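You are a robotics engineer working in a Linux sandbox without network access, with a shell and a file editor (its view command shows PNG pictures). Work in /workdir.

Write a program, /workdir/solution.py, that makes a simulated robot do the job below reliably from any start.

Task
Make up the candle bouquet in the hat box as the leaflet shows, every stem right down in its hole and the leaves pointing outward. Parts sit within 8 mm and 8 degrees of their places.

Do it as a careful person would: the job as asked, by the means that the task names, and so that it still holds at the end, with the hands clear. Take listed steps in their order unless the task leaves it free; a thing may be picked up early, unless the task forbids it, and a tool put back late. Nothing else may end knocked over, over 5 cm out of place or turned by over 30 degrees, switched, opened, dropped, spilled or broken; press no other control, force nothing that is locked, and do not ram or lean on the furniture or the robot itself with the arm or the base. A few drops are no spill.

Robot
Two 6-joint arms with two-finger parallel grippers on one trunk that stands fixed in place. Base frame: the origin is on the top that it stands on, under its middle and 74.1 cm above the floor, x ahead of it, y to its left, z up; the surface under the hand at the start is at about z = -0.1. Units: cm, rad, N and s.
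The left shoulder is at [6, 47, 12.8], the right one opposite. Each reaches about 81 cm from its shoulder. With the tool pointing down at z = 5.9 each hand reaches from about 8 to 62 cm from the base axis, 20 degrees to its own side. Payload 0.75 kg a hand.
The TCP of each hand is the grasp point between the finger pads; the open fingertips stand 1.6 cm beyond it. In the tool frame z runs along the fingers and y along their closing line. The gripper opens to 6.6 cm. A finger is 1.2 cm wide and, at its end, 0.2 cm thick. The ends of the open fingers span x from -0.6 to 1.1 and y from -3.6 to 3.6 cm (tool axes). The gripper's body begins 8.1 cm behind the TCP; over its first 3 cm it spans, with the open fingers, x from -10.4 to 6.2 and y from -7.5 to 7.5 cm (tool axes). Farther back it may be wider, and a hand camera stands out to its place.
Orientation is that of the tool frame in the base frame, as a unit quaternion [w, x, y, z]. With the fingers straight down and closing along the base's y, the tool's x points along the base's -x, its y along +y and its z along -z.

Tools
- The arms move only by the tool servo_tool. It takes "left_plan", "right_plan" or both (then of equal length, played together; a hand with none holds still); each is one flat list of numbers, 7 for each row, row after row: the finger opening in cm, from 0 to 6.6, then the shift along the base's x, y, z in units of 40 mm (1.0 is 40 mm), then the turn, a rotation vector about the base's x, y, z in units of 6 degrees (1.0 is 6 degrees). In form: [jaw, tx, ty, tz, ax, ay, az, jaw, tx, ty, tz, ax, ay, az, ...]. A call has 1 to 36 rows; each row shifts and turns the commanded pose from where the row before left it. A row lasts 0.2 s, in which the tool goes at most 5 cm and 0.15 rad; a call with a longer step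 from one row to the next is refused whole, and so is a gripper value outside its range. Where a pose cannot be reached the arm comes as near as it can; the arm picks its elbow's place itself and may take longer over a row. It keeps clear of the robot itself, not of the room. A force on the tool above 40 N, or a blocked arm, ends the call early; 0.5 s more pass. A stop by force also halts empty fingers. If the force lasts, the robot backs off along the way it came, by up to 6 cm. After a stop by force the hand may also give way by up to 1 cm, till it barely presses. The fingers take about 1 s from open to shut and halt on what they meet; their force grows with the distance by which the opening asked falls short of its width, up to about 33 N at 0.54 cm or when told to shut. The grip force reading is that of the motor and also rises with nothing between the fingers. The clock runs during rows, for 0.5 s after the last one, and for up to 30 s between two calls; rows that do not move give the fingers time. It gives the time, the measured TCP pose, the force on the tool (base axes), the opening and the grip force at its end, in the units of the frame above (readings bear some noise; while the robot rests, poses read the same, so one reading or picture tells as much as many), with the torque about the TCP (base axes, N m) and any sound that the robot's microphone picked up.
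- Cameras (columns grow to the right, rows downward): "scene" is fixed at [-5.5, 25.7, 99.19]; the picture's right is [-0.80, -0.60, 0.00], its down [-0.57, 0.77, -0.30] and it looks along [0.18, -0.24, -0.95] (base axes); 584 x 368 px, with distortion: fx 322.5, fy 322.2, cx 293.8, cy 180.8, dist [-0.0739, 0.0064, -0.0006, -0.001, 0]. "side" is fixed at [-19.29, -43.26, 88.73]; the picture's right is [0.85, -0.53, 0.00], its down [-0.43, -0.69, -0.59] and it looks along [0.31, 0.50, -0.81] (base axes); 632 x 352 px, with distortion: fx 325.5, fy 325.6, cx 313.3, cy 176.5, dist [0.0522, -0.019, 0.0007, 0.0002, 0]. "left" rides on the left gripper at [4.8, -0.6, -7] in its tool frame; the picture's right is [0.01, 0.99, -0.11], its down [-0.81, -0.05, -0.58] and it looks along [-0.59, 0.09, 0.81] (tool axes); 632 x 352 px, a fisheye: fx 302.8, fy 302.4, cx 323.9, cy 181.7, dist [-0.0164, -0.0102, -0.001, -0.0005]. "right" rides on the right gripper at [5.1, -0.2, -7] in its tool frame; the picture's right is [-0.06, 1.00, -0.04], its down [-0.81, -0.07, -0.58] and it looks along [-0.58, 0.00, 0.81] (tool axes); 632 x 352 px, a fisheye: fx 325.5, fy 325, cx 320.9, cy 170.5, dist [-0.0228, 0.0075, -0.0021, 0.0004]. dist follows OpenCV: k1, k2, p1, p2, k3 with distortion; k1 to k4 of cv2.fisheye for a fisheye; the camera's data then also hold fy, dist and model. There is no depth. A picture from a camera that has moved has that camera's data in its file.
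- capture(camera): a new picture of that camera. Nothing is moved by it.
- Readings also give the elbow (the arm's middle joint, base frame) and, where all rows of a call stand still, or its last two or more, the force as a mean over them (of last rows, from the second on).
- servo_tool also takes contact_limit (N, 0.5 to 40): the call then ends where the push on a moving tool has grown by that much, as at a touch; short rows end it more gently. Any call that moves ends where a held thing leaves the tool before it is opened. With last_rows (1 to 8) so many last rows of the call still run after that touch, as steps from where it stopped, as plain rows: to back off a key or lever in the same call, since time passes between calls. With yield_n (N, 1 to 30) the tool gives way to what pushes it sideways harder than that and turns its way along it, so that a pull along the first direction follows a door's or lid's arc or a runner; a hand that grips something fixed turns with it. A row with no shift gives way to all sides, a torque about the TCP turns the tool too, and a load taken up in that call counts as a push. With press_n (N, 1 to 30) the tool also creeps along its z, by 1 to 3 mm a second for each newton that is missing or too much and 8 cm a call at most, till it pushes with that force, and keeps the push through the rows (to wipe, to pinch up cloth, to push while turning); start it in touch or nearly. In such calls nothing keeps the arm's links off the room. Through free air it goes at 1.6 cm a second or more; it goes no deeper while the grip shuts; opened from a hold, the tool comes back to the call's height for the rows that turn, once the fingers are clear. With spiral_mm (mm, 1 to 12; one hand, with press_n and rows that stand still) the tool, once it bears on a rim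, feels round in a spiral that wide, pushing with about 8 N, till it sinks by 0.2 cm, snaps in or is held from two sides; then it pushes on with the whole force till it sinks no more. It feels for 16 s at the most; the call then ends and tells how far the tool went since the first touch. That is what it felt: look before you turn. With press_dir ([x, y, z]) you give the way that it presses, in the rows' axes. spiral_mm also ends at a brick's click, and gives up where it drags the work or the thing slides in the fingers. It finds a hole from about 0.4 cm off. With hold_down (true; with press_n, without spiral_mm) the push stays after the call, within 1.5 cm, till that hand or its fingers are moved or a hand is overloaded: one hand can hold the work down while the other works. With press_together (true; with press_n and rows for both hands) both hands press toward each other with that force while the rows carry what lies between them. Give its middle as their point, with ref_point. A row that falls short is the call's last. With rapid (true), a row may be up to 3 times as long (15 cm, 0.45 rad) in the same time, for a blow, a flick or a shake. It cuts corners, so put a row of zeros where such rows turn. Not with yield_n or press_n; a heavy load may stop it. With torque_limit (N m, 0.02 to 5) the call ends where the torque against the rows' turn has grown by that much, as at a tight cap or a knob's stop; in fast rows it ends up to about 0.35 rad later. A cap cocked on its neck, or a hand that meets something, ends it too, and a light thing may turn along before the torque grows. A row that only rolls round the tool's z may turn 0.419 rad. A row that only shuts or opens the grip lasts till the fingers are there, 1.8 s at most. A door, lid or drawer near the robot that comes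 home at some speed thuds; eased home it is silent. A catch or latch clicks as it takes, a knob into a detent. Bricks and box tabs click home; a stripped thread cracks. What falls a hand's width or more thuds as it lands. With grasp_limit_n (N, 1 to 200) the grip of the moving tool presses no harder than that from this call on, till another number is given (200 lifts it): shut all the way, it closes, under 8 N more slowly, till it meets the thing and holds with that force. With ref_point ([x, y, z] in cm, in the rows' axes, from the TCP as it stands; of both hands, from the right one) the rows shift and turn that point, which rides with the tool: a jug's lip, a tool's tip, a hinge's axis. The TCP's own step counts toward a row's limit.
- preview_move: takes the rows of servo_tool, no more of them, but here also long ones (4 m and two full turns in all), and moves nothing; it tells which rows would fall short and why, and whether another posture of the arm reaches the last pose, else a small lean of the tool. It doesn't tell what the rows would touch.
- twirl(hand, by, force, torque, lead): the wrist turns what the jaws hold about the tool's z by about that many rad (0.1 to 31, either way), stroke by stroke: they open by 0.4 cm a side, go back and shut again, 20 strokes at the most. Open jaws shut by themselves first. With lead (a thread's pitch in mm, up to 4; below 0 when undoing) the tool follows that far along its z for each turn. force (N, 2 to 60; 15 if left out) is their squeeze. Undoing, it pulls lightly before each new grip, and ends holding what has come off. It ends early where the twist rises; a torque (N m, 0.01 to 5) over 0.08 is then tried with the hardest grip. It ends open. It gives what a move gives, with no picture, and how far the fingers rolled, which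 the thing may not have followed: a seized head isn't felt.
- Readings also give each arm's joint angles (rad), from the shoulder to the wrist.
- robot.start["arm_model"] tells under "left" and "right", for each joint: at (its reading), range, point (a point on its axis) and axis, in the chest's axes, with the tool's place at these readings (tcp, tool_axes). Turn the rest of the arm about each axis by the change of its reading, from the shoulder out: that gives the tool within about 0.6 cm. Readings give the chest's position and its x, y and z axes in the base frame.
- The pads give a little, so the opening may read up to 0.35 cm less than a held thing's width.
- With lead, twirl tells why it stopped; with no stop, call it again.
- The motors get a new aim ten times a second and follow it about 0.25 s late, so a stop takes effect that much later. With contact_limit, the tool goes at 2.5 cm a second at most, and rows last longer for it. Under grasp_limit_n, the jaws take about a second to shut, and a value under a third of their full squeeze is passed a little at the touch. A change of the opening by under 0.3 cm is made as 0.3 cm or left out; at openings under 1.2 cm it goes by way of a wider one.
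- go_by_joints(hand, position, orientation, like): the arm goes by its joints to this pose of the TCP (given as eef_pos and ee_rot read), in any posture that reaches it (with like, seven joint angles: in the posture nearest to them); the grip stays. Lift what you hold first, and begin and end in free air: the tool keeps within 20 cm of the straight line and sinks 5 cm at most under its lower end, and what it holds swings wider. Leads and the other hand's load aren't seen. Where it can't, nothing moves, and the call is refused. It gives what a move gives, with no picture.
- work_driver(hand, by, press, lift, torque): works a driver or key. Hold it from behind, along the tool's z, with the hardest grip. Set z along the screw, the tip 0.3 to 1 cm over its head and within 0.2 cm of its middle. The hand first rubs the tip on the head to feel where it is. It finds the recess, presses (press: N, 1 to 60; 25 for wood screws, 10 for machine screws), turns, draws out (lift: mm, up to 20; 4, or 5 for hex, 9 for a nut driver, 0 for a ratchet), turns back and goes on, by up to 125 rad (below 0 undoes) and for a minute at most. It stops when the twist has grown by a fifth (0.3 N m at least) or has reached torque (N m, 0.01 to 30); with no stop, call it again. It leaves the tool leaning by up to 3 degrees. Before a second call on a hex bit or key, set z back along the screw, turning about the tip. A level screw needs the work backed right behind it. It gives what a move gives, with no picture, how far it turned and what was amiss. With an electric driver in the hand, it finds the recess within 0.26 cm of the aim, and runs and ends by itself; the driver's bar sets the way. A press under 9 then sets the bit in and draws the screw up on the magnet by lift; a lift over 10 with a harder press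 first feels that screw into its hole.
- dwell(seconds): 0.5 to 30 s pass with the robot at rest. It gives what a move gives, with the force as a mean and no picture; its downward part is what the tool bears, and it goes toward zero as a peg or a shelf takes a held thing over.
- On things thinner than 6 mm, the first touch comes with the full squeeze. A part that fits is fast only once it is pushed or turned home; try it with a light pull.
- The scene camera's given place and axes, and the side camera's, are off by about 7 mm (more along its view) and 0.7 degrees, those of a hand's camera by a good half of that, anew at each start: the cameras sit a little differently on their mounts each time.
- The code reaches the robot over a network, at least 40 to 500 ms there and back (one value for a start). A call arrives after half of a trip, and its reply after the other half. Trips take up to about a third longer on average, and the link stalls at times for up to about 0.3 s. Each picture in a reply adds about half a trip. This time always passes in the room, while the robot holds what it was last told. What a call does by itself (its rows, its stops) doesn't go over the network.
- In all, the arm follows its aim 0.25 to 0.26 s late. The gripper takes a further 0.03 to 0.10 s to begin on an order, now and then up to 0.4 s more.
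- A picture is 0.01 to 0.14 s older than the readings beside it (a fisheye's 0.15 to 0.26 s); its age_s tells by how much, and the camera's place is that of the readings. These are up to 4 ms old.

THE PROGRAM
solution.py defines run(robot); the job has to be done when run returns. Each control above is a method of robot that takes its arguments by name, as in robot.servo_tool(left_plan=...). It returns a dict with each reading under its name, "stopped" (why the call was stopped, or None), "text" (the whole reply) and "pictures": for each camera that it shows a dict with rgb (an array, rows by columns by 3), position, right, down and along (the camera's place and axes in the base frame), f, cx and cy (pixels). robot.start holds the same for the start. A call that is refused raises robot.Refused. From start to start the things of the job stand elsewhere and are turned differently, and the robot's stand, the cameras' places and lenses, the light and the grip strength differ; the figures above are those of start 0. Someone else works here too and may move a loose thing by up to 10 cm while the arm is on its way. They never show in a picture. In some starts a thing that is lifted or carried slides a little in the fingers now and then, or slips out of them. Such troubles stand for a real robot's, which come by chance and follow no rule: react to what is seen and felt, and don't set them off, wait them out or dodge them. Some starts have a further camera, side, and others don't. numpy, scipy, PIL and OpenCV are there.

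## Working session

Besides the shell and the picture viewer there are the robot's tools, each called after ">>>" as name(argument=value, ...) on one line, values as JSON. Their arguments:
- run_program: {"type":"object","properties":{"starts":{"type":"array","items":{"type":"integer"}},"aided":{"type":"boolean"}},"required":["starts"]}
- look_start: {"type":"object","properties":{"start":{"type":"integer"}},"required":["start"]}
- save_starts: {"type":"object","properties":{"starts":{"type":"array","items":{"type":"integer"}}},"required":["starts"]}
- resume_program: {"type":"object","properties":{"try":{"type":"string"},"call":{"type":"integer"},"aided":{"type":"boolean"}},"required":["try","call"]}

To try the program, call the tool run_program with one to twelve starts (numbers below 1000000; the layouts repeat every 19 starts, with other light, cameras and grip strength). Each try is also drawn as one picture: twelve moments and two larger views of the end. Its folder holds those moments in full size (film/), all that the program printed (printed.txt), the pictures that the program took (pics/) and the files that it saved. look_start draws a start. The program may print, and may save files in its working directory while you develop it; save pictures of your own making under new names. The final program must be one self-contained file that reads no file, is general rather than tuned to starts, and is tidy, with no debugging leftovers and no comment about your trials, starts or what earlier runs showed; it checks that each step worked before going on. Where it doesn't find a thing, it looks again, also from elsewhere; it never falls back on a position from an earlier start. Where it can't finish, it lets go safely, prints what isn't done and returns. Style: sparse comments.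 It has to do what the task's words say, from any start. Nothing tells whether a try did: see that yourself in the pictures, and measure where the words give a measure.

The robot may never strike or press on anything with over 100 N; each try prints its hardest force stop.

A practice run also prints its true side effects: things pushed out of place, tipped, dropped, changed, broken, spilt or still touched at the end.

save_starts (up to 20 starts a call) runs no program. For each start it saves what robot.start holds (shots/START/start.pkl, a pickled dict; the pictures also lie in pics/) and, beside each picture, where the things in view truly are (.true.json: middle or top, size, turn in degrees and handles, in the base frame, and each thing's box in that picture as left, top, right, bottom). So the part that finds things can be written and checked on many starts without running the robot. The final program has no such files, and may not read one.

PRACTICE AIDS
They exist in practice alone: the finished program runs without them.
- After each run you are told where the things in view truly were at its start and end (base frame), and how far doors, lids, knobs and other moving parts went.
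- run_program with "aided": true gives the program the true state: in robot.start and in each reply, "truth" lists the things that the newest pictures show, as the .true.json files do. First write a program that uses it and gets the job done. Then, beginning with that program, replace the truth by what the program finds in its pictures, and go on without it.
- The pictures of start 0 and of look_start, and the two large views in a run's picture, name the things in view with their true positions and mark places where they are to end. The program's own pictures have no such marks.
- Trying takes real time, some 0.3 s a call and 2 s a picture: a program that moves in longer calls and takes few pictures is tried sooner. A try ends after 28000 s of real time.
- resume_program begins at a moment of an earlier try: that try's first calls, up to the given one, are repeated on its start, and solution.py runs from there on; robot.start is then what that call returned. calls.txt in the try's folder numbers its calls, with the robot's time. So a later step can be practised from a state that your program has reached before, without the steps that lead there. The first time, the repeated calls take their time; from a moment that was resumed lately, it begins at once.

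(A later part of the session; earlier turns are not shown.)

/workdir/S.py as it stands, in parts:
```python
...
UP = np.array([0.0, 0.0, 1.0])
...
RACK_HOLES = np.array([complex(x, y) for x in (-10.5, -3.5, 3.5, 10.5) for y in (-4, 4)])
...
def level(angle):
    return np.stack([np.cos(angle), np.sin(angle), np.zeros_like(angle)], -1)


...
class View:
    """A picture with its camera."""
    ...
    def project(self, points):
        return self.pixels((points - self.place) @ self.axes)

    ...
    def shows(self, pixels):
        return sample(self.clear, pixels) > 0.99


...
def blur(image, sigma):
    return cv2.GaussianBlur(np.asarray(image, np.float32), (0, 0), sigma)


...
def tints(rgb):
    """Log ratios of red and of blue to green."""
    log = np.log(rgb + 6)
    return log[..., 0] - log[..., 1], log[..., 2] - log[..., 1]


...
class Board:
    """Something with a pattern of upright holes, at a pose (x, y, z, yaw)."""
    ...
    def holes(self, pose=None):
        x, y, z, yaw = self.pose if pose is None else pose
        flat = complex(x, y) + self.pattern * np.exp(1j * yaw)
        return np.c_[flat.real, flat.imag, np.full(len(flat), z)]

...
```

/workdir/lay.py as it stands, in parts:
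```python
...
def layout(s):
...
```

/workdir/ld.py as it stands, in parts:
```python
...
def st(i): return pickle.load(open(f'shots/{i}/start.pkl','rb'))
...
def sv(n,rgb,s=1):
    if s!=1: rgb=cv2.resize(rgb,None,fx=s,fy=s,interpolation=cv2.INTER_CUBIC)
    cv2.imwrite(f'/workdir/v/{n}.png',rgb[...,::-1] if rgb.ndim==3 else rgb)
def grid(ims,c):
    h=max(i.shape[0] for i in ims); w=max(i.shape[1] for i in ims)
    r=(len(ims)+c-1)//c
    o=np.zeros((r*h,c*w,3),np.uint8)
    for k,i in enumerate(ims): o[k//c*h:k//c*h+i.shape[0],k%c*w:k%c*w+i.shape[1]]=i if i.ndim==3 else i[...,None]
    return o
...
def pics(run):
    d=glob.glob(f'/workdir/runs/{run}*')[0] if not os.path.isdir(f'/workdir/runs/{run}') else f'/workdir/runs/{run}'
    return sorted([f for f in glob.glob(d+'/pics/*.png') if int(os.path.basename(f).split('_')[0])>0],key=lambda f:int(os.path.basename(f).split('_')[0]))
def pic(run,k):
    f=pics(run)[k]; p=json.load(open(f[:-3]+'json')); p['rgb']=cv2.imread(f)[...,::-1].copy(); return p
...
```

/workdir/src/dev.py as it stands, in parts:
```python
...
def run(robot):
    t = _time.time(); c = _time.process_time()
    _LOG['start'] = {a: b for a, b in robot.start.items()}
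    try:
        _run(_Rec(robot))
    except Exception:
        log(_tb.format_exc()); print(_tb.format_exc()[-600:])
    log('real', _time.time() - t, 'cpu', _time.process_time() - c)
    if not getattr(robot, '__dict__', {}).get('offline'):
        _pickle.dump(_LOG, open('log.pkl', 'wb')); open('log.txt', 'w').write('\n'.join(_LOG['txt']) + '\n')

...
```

>>> run_program(starts=[0,5,13], aided=true)

```text
start 0: the program ran to its end; ended at 348 s after 209 calls; force stops 0; side effects: posy heart is still touched; picture: runs/011_start0/film.png
truly, at the start (base frame, cm): hat box middle [19.3, 0.1, 3.3], turned -95.0 degrees; wax leaf middle [2.5, 25.4, 5.0], turned -180.0 degrees; wax leaf middle [2.5, 17.4, 5.0], turned -180.0 degrees; wax leaf middle [9.5, 25.5, 5.0], turned -180.0 degrees; wax leaf middle [0.7, -21.7, 5.0], turned 175.0 degrees; wax leaf middle [0.0, -29.7, 5.0], turned 175.0 degrees; stem rosebud middle [11.6, 17.4, 5.9], turned 60.0 degrees; stem rosebud middle [18.6, 25.4, 6.0], turned 101.0 degrees; stem rosebud middle [9.7, -22.4, 6.0], turned -169.0 degrees; stem rosebud middle [8.9, -30.4, 5.9], turned -143.0 degrees; stem rosebud middle [16.7, -23.2, 6.0], turned -63.0 degrees; stem rose middle [23.9, -23.7, 7.0], turned 86.0 degrees; stem rose middle [25.6, 25.7, 7.1], turned 143.0 degrees; stem rose middle [25.5, 17.6, 7.1], turned -164.0 degrees; stem rose middle [15.9, -31.1, 7.0], turned -111.0 degrees; stem rose middle [22.9, -31.9, 7.0], turned -58.0 degrees
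truly, at the end (base frame, cm): hat box middle [19.3, 0.3, 3.3], turned -95.0 degrees; wax leaf middle [10.4, -5.0, 7.2], turned -152.0 degrees; wax leaf middle [21.6, -9.8, 7.2], turned -79.0 degrees; wax leaf middle [29.7, -0.5, 7.2], turned -5.0 degrees; wax leaf middle [11.3, 6.9, 7.2], turned 145.0 degrees; wax leaf middle [23.2, 10.0, 7.2], turned 71.0 degrees; stem rosebud middle [11.5, 17.5, 5.9], turned 60.0 degrees; stem rosebud middle [18.7, 25.6, 6.0], turned 101.0 degrees; stem rosebud middle [9.7, -22.5, 6.0], turned -169.0 degrees; stem rosebud middle [8.9, -30.5, 5.9], turned -143.0 degrees; stem rosebud middle [16.6, -23.3, 6.0], turned -63.0 degrees; stem rose middle [23.9, -23.7, 7.0], turned 86.0 degrees; stem rose middle [25.6, 25.7, 7.0], turned 143.0 degrees; stem rose middle [25.5, 17.7, 7.0], turned -164.0 degrees; stem rose middle [15.9, -31.2, 7.0], turned -111.0 degrees; stem rose middle [22.9, -31.9, 7.0], turned -58.0 degrees
Traceback (most recent call last):
  File "solution.py", line 983, in run
    _run(_Rec(robot))
    ~~~~^^^^^^^^^^^^^
  File "solution.py", line 946, in run
    Florist(robot).work()
    ~~~~~~~~~~~~~~~~~~~^^
  File "solution.py", line 941, in work
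    self.put(move, self.take(move))
    ~~~~~~~~^^^^^^^^^^^^^^^^^^^^^^^
  File "solution.py", line 927, in put
    raise Trouble("missed the hole")
<run_path>.Trouble: missed the hole

start 5: the program ran to its end; ended at 101 s after 44 calls; force stops 0; side effects: none; picture: runs/011_start5/film.png
truly, at the start (base frame, cm): hat box middle [18.4, 2.4, 3.0], turned -81.0 degrees; wax leaf middle [-0.2, 25.1, 4.7], turned -167.0 degrees; wax leaf middle [1.6, 17.3, 4.7], turned -167.0 degrees; wax leaf middle [6.7, 26.7, 4.7], turned -167.0 degrees; wax leaf middle [7.2, -24.0, 4.7], turned -173.0 degrees; wax leaf middle [8.1, -32.0, 4.7], turned -173.0 degrees; stem rosebud middle [10.4, 19.3, 5.7], turned 63.0 degrees; stem rosebud middle [15.5, 28.9, 5.7], turned 165.0 degrees; stem rosebud middle [16.2, -22.8, 5.7], turned -170.0 degrees; stem rosebud middle [17.3, -30.9, 5.7], turned -104.0 degrees; stem rosebud middle [23.2, -22.3, 5.6], turned -41.0 degrees; stem rose middle [17.3, 20.9, 6.7], turned 79.0 degrees; stem rose middle [22.4, 30.1, 6.7], turned -175.0 degrees; stem rose middle [24.0, 22.6, 6.7], turned -151.0 degrees; stem rose middle [24.0, -30.2, 6.8], turned -104.0 degrees; stem rose middle [31.2, -29.4, 6.8], turned -51.0 degrees
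truly, at the end (base frame, cm): hat box middle [17.4, -3.1, 3.0], turned -82.0 degrees; wax leaf middle [-0.2, 25.1, 4.7], turned -167.0 degrees; wax leaf middle [1.6, 17.3, 4.7], turned -167.0 degrees; wax leaf middle [6.7, 26.7, 4.7], turned -167.0 degrees; wax leaf middle [7.2, -24.0, 4.7], turned -173.0 degrees; wax leaf middle [8.1, -32.0, 4.7], turned -173.0 degrees; stem rosebud middle [10.4, 19.3, 5.7], turned 63.0 degrees; stem rosebud middle [15.5, 28.9, 5.7], turned 165.0 degrees; stem rosebud middle [16.2, -22.8, 5.7], turned -170.0 degrees; stem rosebud middle [17.3, -30.9, 5.7], turned -104.0 degrees; stem rosebud middle [23.2, -22.3, 5.6], turned -41.0 degrees; stem rose middle [17.3, 20.9, 6.7], turned 79.0 degrees; stem rose middle [22.4, 30.1, 6.7], turned -175.0 degrees; stem rose middle [24.0, 22.6, 6.7], turned -151.0 degrees; stem rose middle [24.0, -30.2, 6.8], turned -104.0 degrees; stem rose middle [31.2, -29.4, 6.8], turned -51.0 degrees
)
    ~~~~~~~~~~~~~~~~~~~^^
  File "solution.py", line 937, in work
    self.survey()
    ~~~~~~~~~~~^^
  File "solution.py", line 828, in survey
    at_rack = self.learn_rack(arm)
  File "solution.py", line 809, in learn_rack
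    view = self.look_at(arm, target, side, distance, lean * DEG)
  File "solution.py", line 779, in look_at
    place, axes = arm.forward(arm.reach(sight, target, hand_axes(side, lean)))
                              ~~~~~~~~~^^^^^^^^^^^^^^^^^^^^^^^^^^^^^^^^^^^^^^
  File "solution.py", line 560, in reach
    raise Trouble("out of reach")
<run_path>.Trouble: out of reach

start 13: the program ran to its end; ended at 302 s after 167 calls; force stops 0; side effects: none; picture: runs/011_start13/film.png
truly, at the start (base frame, cm): hat box middle [18.0, -0.4, 2.9], turned -83.0 degrees; wax leaf middle [1.9, 27.7, 4.6], turned -177.0 degrees; wax leaf middle [2.4, 19.7, 4.6], turned -177.0 degrees; wax leaf middle [8.9, 28.1, 4.6], turned -177.0 degrees; wax leaf middle [4.2, -20.5, 4.6], turned 177.0 degrees; wax leaf middle [3.8, -28.5, 4.6], turned 177.0 degrees; stem rosebud middle [11.6, 20.3, 5.5], turned 93.0 degrees; stem rosebud middle [17.9, 28.5, 5.5], turned 179.0 degrees; stem rosebud middle [13.3, -20.8, 5.5], turned 167.0 degrees; stem rosebud middle [12.8, -29.0, 5.5], turned -114.0 degrees; stem rosebud middle [20.2, -21.4, 5.5], turned -57.0 degrees; stem rose middle [18.6, 20.7, 6.6], turned 93.0 degrees; stem rose middle [25.0, 28.8, 6.6], turned 175.0 degrees; stem rose middle [25.3, 21.1, 6.6], turned -161.0 degrees; stem rose middle [19.8, -29.3, 6.6], turned -114.0 degrees; stem rose middle [26.8, -29.8, 6.6], turned -53.0 degrees
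truly, at the end (base frame, cm): hat box middle [17.9, -0.3, 2.9], turned -84.0 degrees; wax leaf middle [28.2, 0.7, 6.8], turned 0.0 degrees; wax leaf middle [22.1, -9.7, 6.8], turned -68.0 degrees; wax leaf middle [10.2, -7.2, 6.8], turned -139.0 degrees; wax leaf middle [4.2, -20.5, 4.6], turned 177.0 degrees; wax leaf middle [20.0, 9.9, 6.8], turned 77.0 degrees; stem rosebud middle [11.6, 20.4, 5.5], turned 93.0 degrees; stem rosebud middle [17.9, 28.5, 5.5], turned 179.0 degrees; stem rosebud middle [13.3, -20.8, 5.5], turned 167.0 degrees; stem rosebud middle [12.8, -29.0, 5.5], turned -114.0 degrees; stem rosebud middle [20.2, -21.4, 5.5], turned -57.0 degrees; stem rose middle [18.6, 20.8, 6.6], turned 93.0 degrees; stem rose middle [25.0, 28.8, 6.6], turned 175.0 degrees; stem rose middle [25.3, 21.1, 6.6], turned -161.0 degrees; stem rose middle [19.8, -29.3, 6.6], turned -114.0 degrees; stem rose middle [26.8, -29.8, 6.6], turned -53.0 degrees
Traceback (most recent call last):
  File "solution.py", line 983, in run
    _run(_Rec(robot))
    ~~~~^^^^^^^^^^^^^
  File "solution.py", line 946, in run
    Florist(robot).work()
    ~~~~~~~~~~~~~~~~~~~^^
  File "solution.py", line 941, in work
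    self.put(move, self.take(move))
                   ~~~~~~~~~^^^^^^
  File "solution.py", line 891, in take
    raise Trouble("the grip is wrong")
<run_path>.Trouble: the grip is wrong
```

```bash
cd /workdir && sed -i 's/; print(_tb.format_exc()\[-600:\])/; print(_tb.format_exc()[-100:])/' src/dev.py && grep -v "^ \|settle" runs/011_start0/log.txt | cut -c1-170 | awk 'NR<=24 || (NR>=32 && NR<=62)'; echo ...; grep -v "^ " runs/011_start0/log.txt | tail -19 | cut -c1-170; grep "TRUE\|blade" runs/011_start0/log.txt | cut -c1-100
```

```text
[5 p1] box 13 [20.17 -0.37  6.08 -0.1 ] 0.19
[7 p2] box 16 [19.88 -0.2   6.11 -0.11] 0.22
[9 p3] box 9 [19.47 -0.44  6.1  -0.11] 0.23
[11 p4] box 11 [19.4  -0.52  5.9  -0.11] 0.27
[13 p5] box 9 [19.36 -0.51  5.95 -0.11] 0.32
[15 p6] box 13 [19.32 -0.44  5.9  -0.11] 0.29
[17 p7] box 13 [19.36 -0.49  6.02 -0.11] 0.4
[20 p8] rack 7 [1 2 3 4 5 6 7] [15.52 21.08  3.61 -0.01]
[22 p9] rack 5 [0 2 4 5 7] [15.51 21.08  3.61 -0.01]
[24 p10] rack 4 [3 4 5 6] [15.51 21.07  3.61 -0.01]
[26 p11] rack 5 [3 4 5 6 7] [15.51 21.06  3.61 -0.01]
[28 p12] rack 7 [0 1 2 3 4 5 7] [15.53 21.02  3.61 -0.01]
[28 p12] CAL left 0.44 [19.35 -0.47  6.06 -0.11] [15.48 21.    3.53 -0.01] [ 0.   -0.23 -0.17 -3.13 -1.85  0.56] [ 0.04 -0.44  0.09] [-0.1  -0.43  0.13]
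[28 p12]     leaf [0.63 0.   0.   0.49]
[28 p12]     leaf [0.75 0.   0.   0.45]
[28 p12]     bud [0.03 0.   0.87 0.31]
[28 p12]     leaf [0.83 0.   0.   0.44]
[28 p12]     white rose [0.  0.  0.  0.5]
[28 p12]     bud [0.   0.   0.94 0.33]
[28 p12]     red rose [0.   0.79 0.02 0.01]
[28 p12]     red rose [0.   0.85 0.01 0.  ]
[32 p13] box 14 [18.94 -0.04  5.43 -0.1 ] 0.26
[34 p14] box 16 [18.96  0.12  5.66 -0.1 ] 0.24
[36 p15] box 10 [18.89  0.1   5.69 -0.1 ] 0.26
[53 p23] rack 4 [3 4 5 7] [ 12.59 -26.84   3.44  -0.09]
[55 p24] rack 6 [0 2 3 4 5 6] [ 12.57 -26.82   3.44  -0.09]
[55 p24] CAL right 0.72 [18.93  0.07  5.82 -0.1 ] [ 12.56 -26.83   3.31  -0.09] [ 0.    0.21  0.19 -0.07  0.91 -0.13] [ 0.06 -0.03 -0.82] [-0.01 -0.08 -0.04]
[55 p24]     leaf [0.74 0.   0.   0.25]
[55 p24]     leaf [0.73 0.   0.   0.5 ]
[55 p24]     bud [0.   0.   0.69 0.18]
[55 p24]     bud [0.   0.   0.92 0.39]
[55 p24]     red rose [0.   0.81 0.07 0.  ]
[55 p24]     bud [0.   0.   0.92 0.37]
[55 p24]     red rose [0.   0.92 0.01 0.  ]
[55 p24]     red rose [0.   0.9  0.04 0.01]
[55 p24] MOVE leaf right slot 1 hole 8 cost 0.12 [ 16.   359.21 180.  ]
[58 p25]    track 2 [0 1] [-0.07 -0.05 -0.04 -0.04]
[60 p26]    track 2 [0 1] [-0.05 -0.05 -0.05 -0.01]
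[63 p26]    width 0.99
[65 p27]    lifted [-0.06  0.06  3.94] 0.22 -0.29
[69 p28]    track 2 [ 8 12] [ 0.06 -0.07 -0.02 -0.06]
[69 p28]    tip 0.9 [ 0.08 -0.05 -0.02] [320.23  41.85]
[69 p28]    blade -2.33 0.64
[73 p28]    in 0.8 [-0.04  0.01 -0.82] [ 0.1 -2.2 -0.2]
[74 p28]    in 2 [ 0.    0.02 -1.78] [-0.7  1.3  2.5]
[75 p28]    in 3 [-0.03 -0.01 -2.89] [0.3 1.4 1.6]
[76 p28]    in 4 [-0.09  0.19 -3.49] [ 1.6 -0.2 12.9]
[77 p28]    in 5 [-0.1   0.27 -4.4 ] [-0.8 -1.1 13.1]
[82 p30]    TRUE wax leaf [0.01 0.01] foot 2.7 tilt 2 yaw 3.0 box [19.3, 0.1, 3.3] -95.0
[82 p30] MOVE leaf right slot 0 hole 7 cost 7.91 [ 24.   379.71 200.  ]
[85 p31]    track 0 [] []
[87 p32]    track 2 [0 1] [ 0.01 -0.08  0.05 -0.07]
[89 p32]    width 0.95
[91 p33]    lifted [-0.05 -0.1   4.02] 0.17 -0.45
[95 p34]    track 2 [12  7] [-0.04  0.05 -0.05  0.04]
...
[186 p52]    in 3 [ 0.07  0.   -3.12] [ 0.1 -1.3  2.4]
[187 p52]    in 4 [ 0.2  -0.06 -3.54] [ 0.5 -0.8 14. ]
[188 p52]    in 5 [ 0.27 -0.12 -4.43] [ 1.9  1.5 15. ]
[193 p54]    TRUE wax leaf [0.09 0.1 ] foot 2.7 tilt 2 yaw 0.0 box [19.3, 0.3, 3.3] -95.0
[193 p54] MOVE white rose left slot 4 hole 0 cost 0.0 [  6. 120. 105.]
[196 p55]    track 2 [4 6] [0.02 0.   0.05 0.01]
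[198 p56]    track 2 [4 7] [0.01 0.01 0.06 0.03]
[198 p56]       settle [ 0.04  0.09 -0.12] 0.4
[199 p56]    width 3.77
[201 p57]    lifted [-0.09  0.05  3.9 ] 0.47 -0.15
[205 p58]    track 4 [13  4  0  1] [-0.03  0.04 -0.    0.08 -0.03  0.13 -0.03  0.2 ]
[205 p58]    tip 0.84 [-0.06 -1.08  0.01] [290.08  39.58]
[206 p58]       settle [ 0.12  0.01 -0.1 ] 0.52
[207 p58]       settle [ 0.03 -0.05  0.05] 0.49
[208 p58]    in 0.8 [ 0.05 -0.17  0.11] [ 0.8 -7.8  9.5]
[209 p59] Traceback (most recent call last):
<run_path>.Trouble: missed the hole

[209 p59] real 321.15 cpu 10.7
[69 p28]    blade -2.33 0.64
[82 p30]    TRUE wax leaf [0.01 0.01] foot 2.7 tilt 2 yaw 3.0 box [19.3, 0.1, 3.3] -95.0
[95 p34]    blade 156.58 0.89
[113 p36]    TRUE wax leaf [-0.14  0.07] foot 2.7 tilt 2 yaw 4.0 box [19.4, 0.2, 3.3] -95.0
[126 p40]    blade 4.77 0.78
[137 p42]    TRUE wax leaf [-0.03 -0.12] foot 2.7 tilt 1 yaw -2.0 box [19.3, 0.2, 3.3] -95.0
[149 p46]    blade -41.9 0.37
[166 p48]    TRUE wax leaf [-0.03  0.03] foot 2.7 tilt 2 yaw -3.0 box [19.3, 0.2, 3.3] -95.0
[179 p52]    blade 2.49 0.81
[193 p54]    TRUE wax leaf [0.09 0.1 ] foot 2.7 tilt 2 yaw 0.0 box [19.3, 0.3, 3.3] -95.0
```

```bash
cd /workdir && grep -v "^ " runs/011_start5/log.txt | grep "box\|rack\|CAL\|ODD" | cut -c1-150; grep -v "^ " runs/011_start13/log.txt | tail -10 | cut -c1-170; grep "TRUE\|blade\|ODD" runs/011_start13/log.txt | cut -c1-200; python -c "
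from ld import *
a=len(pics('011_start0')); b=len(pics('011_start13'))
sv('a',grid([pic('011_start0',k)['rgb'] for k in (27,28,29,a-3,a-2,a-1)]+[pic('011_start13',k)['rgb'] for k in (b-3,b-2,b-1)],3),.85)"
```

```text
[5 p1] box 15 [18.46  2.27  5.96  0.13] 0.15
[7 p2] box 16 [18.55  2.38  5.78  0.14] 0.28
[9 p3] box 11 [18.71  2.49  5.72  0.15] 0.26
[11 p4] box 13 [18.71  2.4   5.56  0.16] 0.29
[13 p5] box 11 [18.64  2.37  5.67  0.15] 0.37
[15 p6] box 14 [18.56  2.4   5.59  0.15] 0.46
[17 p7] box 11 [18.6   2.4   5.74  0.15] 0.48
[20 p8] rack 6 [1 0 3 2 4 6] [13.27 24.21  3.33  0.23]
[22 p9] rack 5 [0 2 5 4 7] [13.22 24.19  3.33  0.23]
[24 p10] rack 4 [3 2 4 6] [13.22 24.19  3.33  0.23]
[26 p11] rack 4 [3 5 4 6] [13.25 24.18  3.33  0.23]
[28 p12] rack 6 [1 3 2 5 4 7] [13.26 24.15  3.33  0.23]
[28 p12] CAL left 0.45 [18.64  2.41  5.76  0.15] [13.25 24.12  3.18  0.23] [-0.    0.24 -0.08  0.39 -0.52 -1.24] [ 0.42 -0.05  0.12] [ 0.03  0.11 -0.3
[32 p13] box 13 [19.01  2.04  5.6   0.17] 0.16
[34 p14] box 15 [19.22  2.09  5.62  0.15] 0.22
[36 p15] box 7 [14.54  1.56  3.66  0.15] 0.39
[38 p16] box 9 [16.26 -4.67 25.05  0.16] 29.4
[40 p17] box 7 [16.53 -3.27 22.93  0.16] 25.35
[42 p18] box 6 [13.33 -2.8  21.62  0.06] 15.53
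[160 p48]    TRUE wax leaf [ 0.01 -0.08] foot 2.7 tilt 2 yaw -6.0 box [17.9, -0.3, 2.9] -84.0
[160 p48] MOVE white rose right slot 1 hole 0 cost 0.0 [   6.  -90. -105.]
[164 p49]    track 2 [5 7] [ 0.05  0.06 -0.    0.11]
[166 p50]    track 3 [1 3 5] [0.04 0.03 0.05 0.03 0.02 0.03]
[166 p50]       settle [ 0.03 -0.03 -0.02] 0.33
[167 p50]    width 0.0
[167 p50] Traceback (most recent call last):
<run_path>.Trouble: the grip is wrong

[167 p50] real 263.71 cpu 9.18
[68 p28]    blade 0.22 0.87
[78 p30]    TRUE wax leaf [0.03 0.04] foot 2.7 tilt 2 yaw -2.0 box [18.0, -0.4, 2.9] -83.0
[91 p34]    blade 2.38 0.77
[104 p36]    TRUE wax leaf [ 0.03 -0.02] foot 2.7 tilt 2 yaw 0.0 box [18.0, -0.4, 2.9] -83.0
[116 p40]    blade -21.36 0.42
[134 p42]    TRUE wax leaf [-0.01 -0.07] foot 2.7 tilt 2 yaw -1.0 box [17.9, -0.2, 2.9] -84.0
[148 p46]    blade -173.07 0.89
[160 p48]    TRUE wax leaf [ 0.01 -0.08] foot 2.7 tilt 2 yaw -6.0 box [17.9, -0.3, 2.9] -84.0
```

View /workdir/v/a.png

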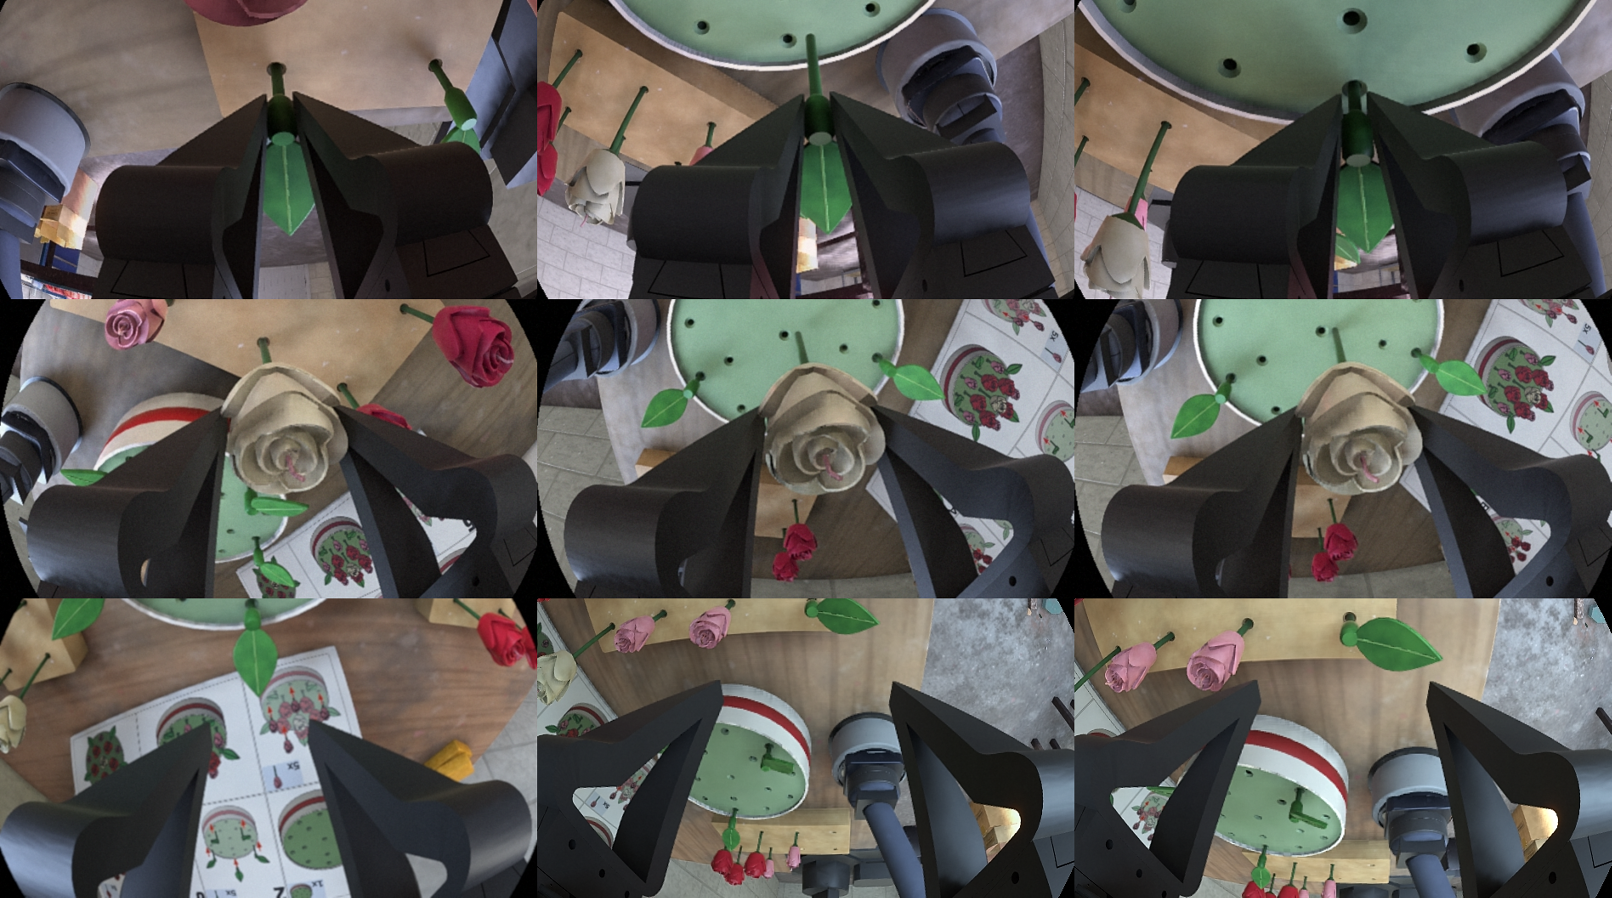

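```bash
cd /workdir && cat > tc.py <<'EOF'
from lay import *
from S import *
np.set_printoptions(suppress=True, precision=2, linewidth=200)
D={k:[] for k in 'LbRWwf'}
for s in range(39):
    o=layout(s); St=st(s)
    for cam,p in St['pictures'].items():
        v=View(p)
        for side in ('left','right'):
            if cam in('left','right') and cam!=side: continue
            H=Board(RACK_HOLES,0,0,o[side]).holes()
            for h,k in zip(H,o[side+'_kinds'].ravel()):
                P=h-3*UP+dict(L=2.3*level(o[side][3]+np.pi)+7.6*UP,b=8.4*UP,R=10.5*UP,W=12.8*UP)[k]
                px=v.project(P)
                if not v.shows(px) or cam in('scene','side'): continue
                x,y=px.astype(int); 
                if y>110 and not 260<x<390: continue
                patch=blur(v.rgb,1)[max(y-3,0):y+4,x-3:x+4].reshape(-1,3); c=np.median(patch,0)
                D[k].append((*tints(c),c[1]))
for k,v in D.items():
    if v: print(k,len(v),*np.percentile(v,[0,5,25,50,75,95,100],axis=0).T)
EOF
python tc.py; grep -v "^ " runs/011_start13/log.txt | grep "CAL\|     [a-z ]* \[" | grep -v settle | cut -c1-140
```

```text
b 1 [0.68 0.68 0.68 0.68 0.68 0.68 0.68] [0.36 0.36 0.36 0.36 0.36 0.36 0.36] [64.2 64.2 64.2 64.2 64.2 64.2 64.2]
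R 43 [0.47 0.87 1.32 1.45 1.61 1.87 1.98] [-0.21 -0.19  0.12  0.35  0.53  0.7   1.02] [  4.17  10.96  18.6   21.96  32.3   44.53 118.92]
W 13 [-0.03 -0.01  0.03  0.05  0.11  0.18  0.21] [-0.31 -0.3  -0.23 -0.21 -0.2  -0.17 -0.15] [ 87.71 100.03 115.74 132.58 154.91 196.31 214.08]
[28 p12] CAL left 0.59 [17.25 -0.77  5.73  0.11] [14.48 24.14  3.21  0.04] [-0.   -0.2  -0.32 -3.05  0.12 -0.71] [-0.38 -0.19  0.27] [-0.13 
[28 p12]     leaf [0.59 0.   0.   0.5 ]
[28 p12]     leaf [0.75 0.   0.   0.31]
[28 p12]     bud [0.   0.   0.81 0.38]
[28 p12]     leaf [0.8  0.   0.   0.35]
[28 p12]     red rose [0.   0.92 0.   0.01]
[28 p12]     bud [0.   0.   0.89 0.34]
[28 p12]     red rose [0.   0.87 0.   0.  ]
[28 p12]     red rose [0.   0.93 0.   0.  ]
[55 p24] CAL right 0.64 [18.66 -0.31  5.48  0.13] [ 17.35 -25.07   2.99  -0.05] [-0.01  0.52 -0.06  0.36 -2.14 -3.22] [-0.14  0.24 -0.76] [ 
[55 p24]     leaf [0.83 0.   0.   0.21]
[55 p24]     white rose [0.39 0.   0.   0.5 ]
[55 p24]     bud [0.05 0.   0.32 0.24]
[55 p24]     bud [0.04 0.   0.7  0.4 ]
[55 p24]     red rose [0.01 0.82 0.   0.01]
[55 p24]     bud [0.01 0.   0.75 0.45]
[55 p24]     red rose [0.01 0.89 0.05 0.01]
[55 p24]     white rose [0.02 0.   0.   0.49]
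```

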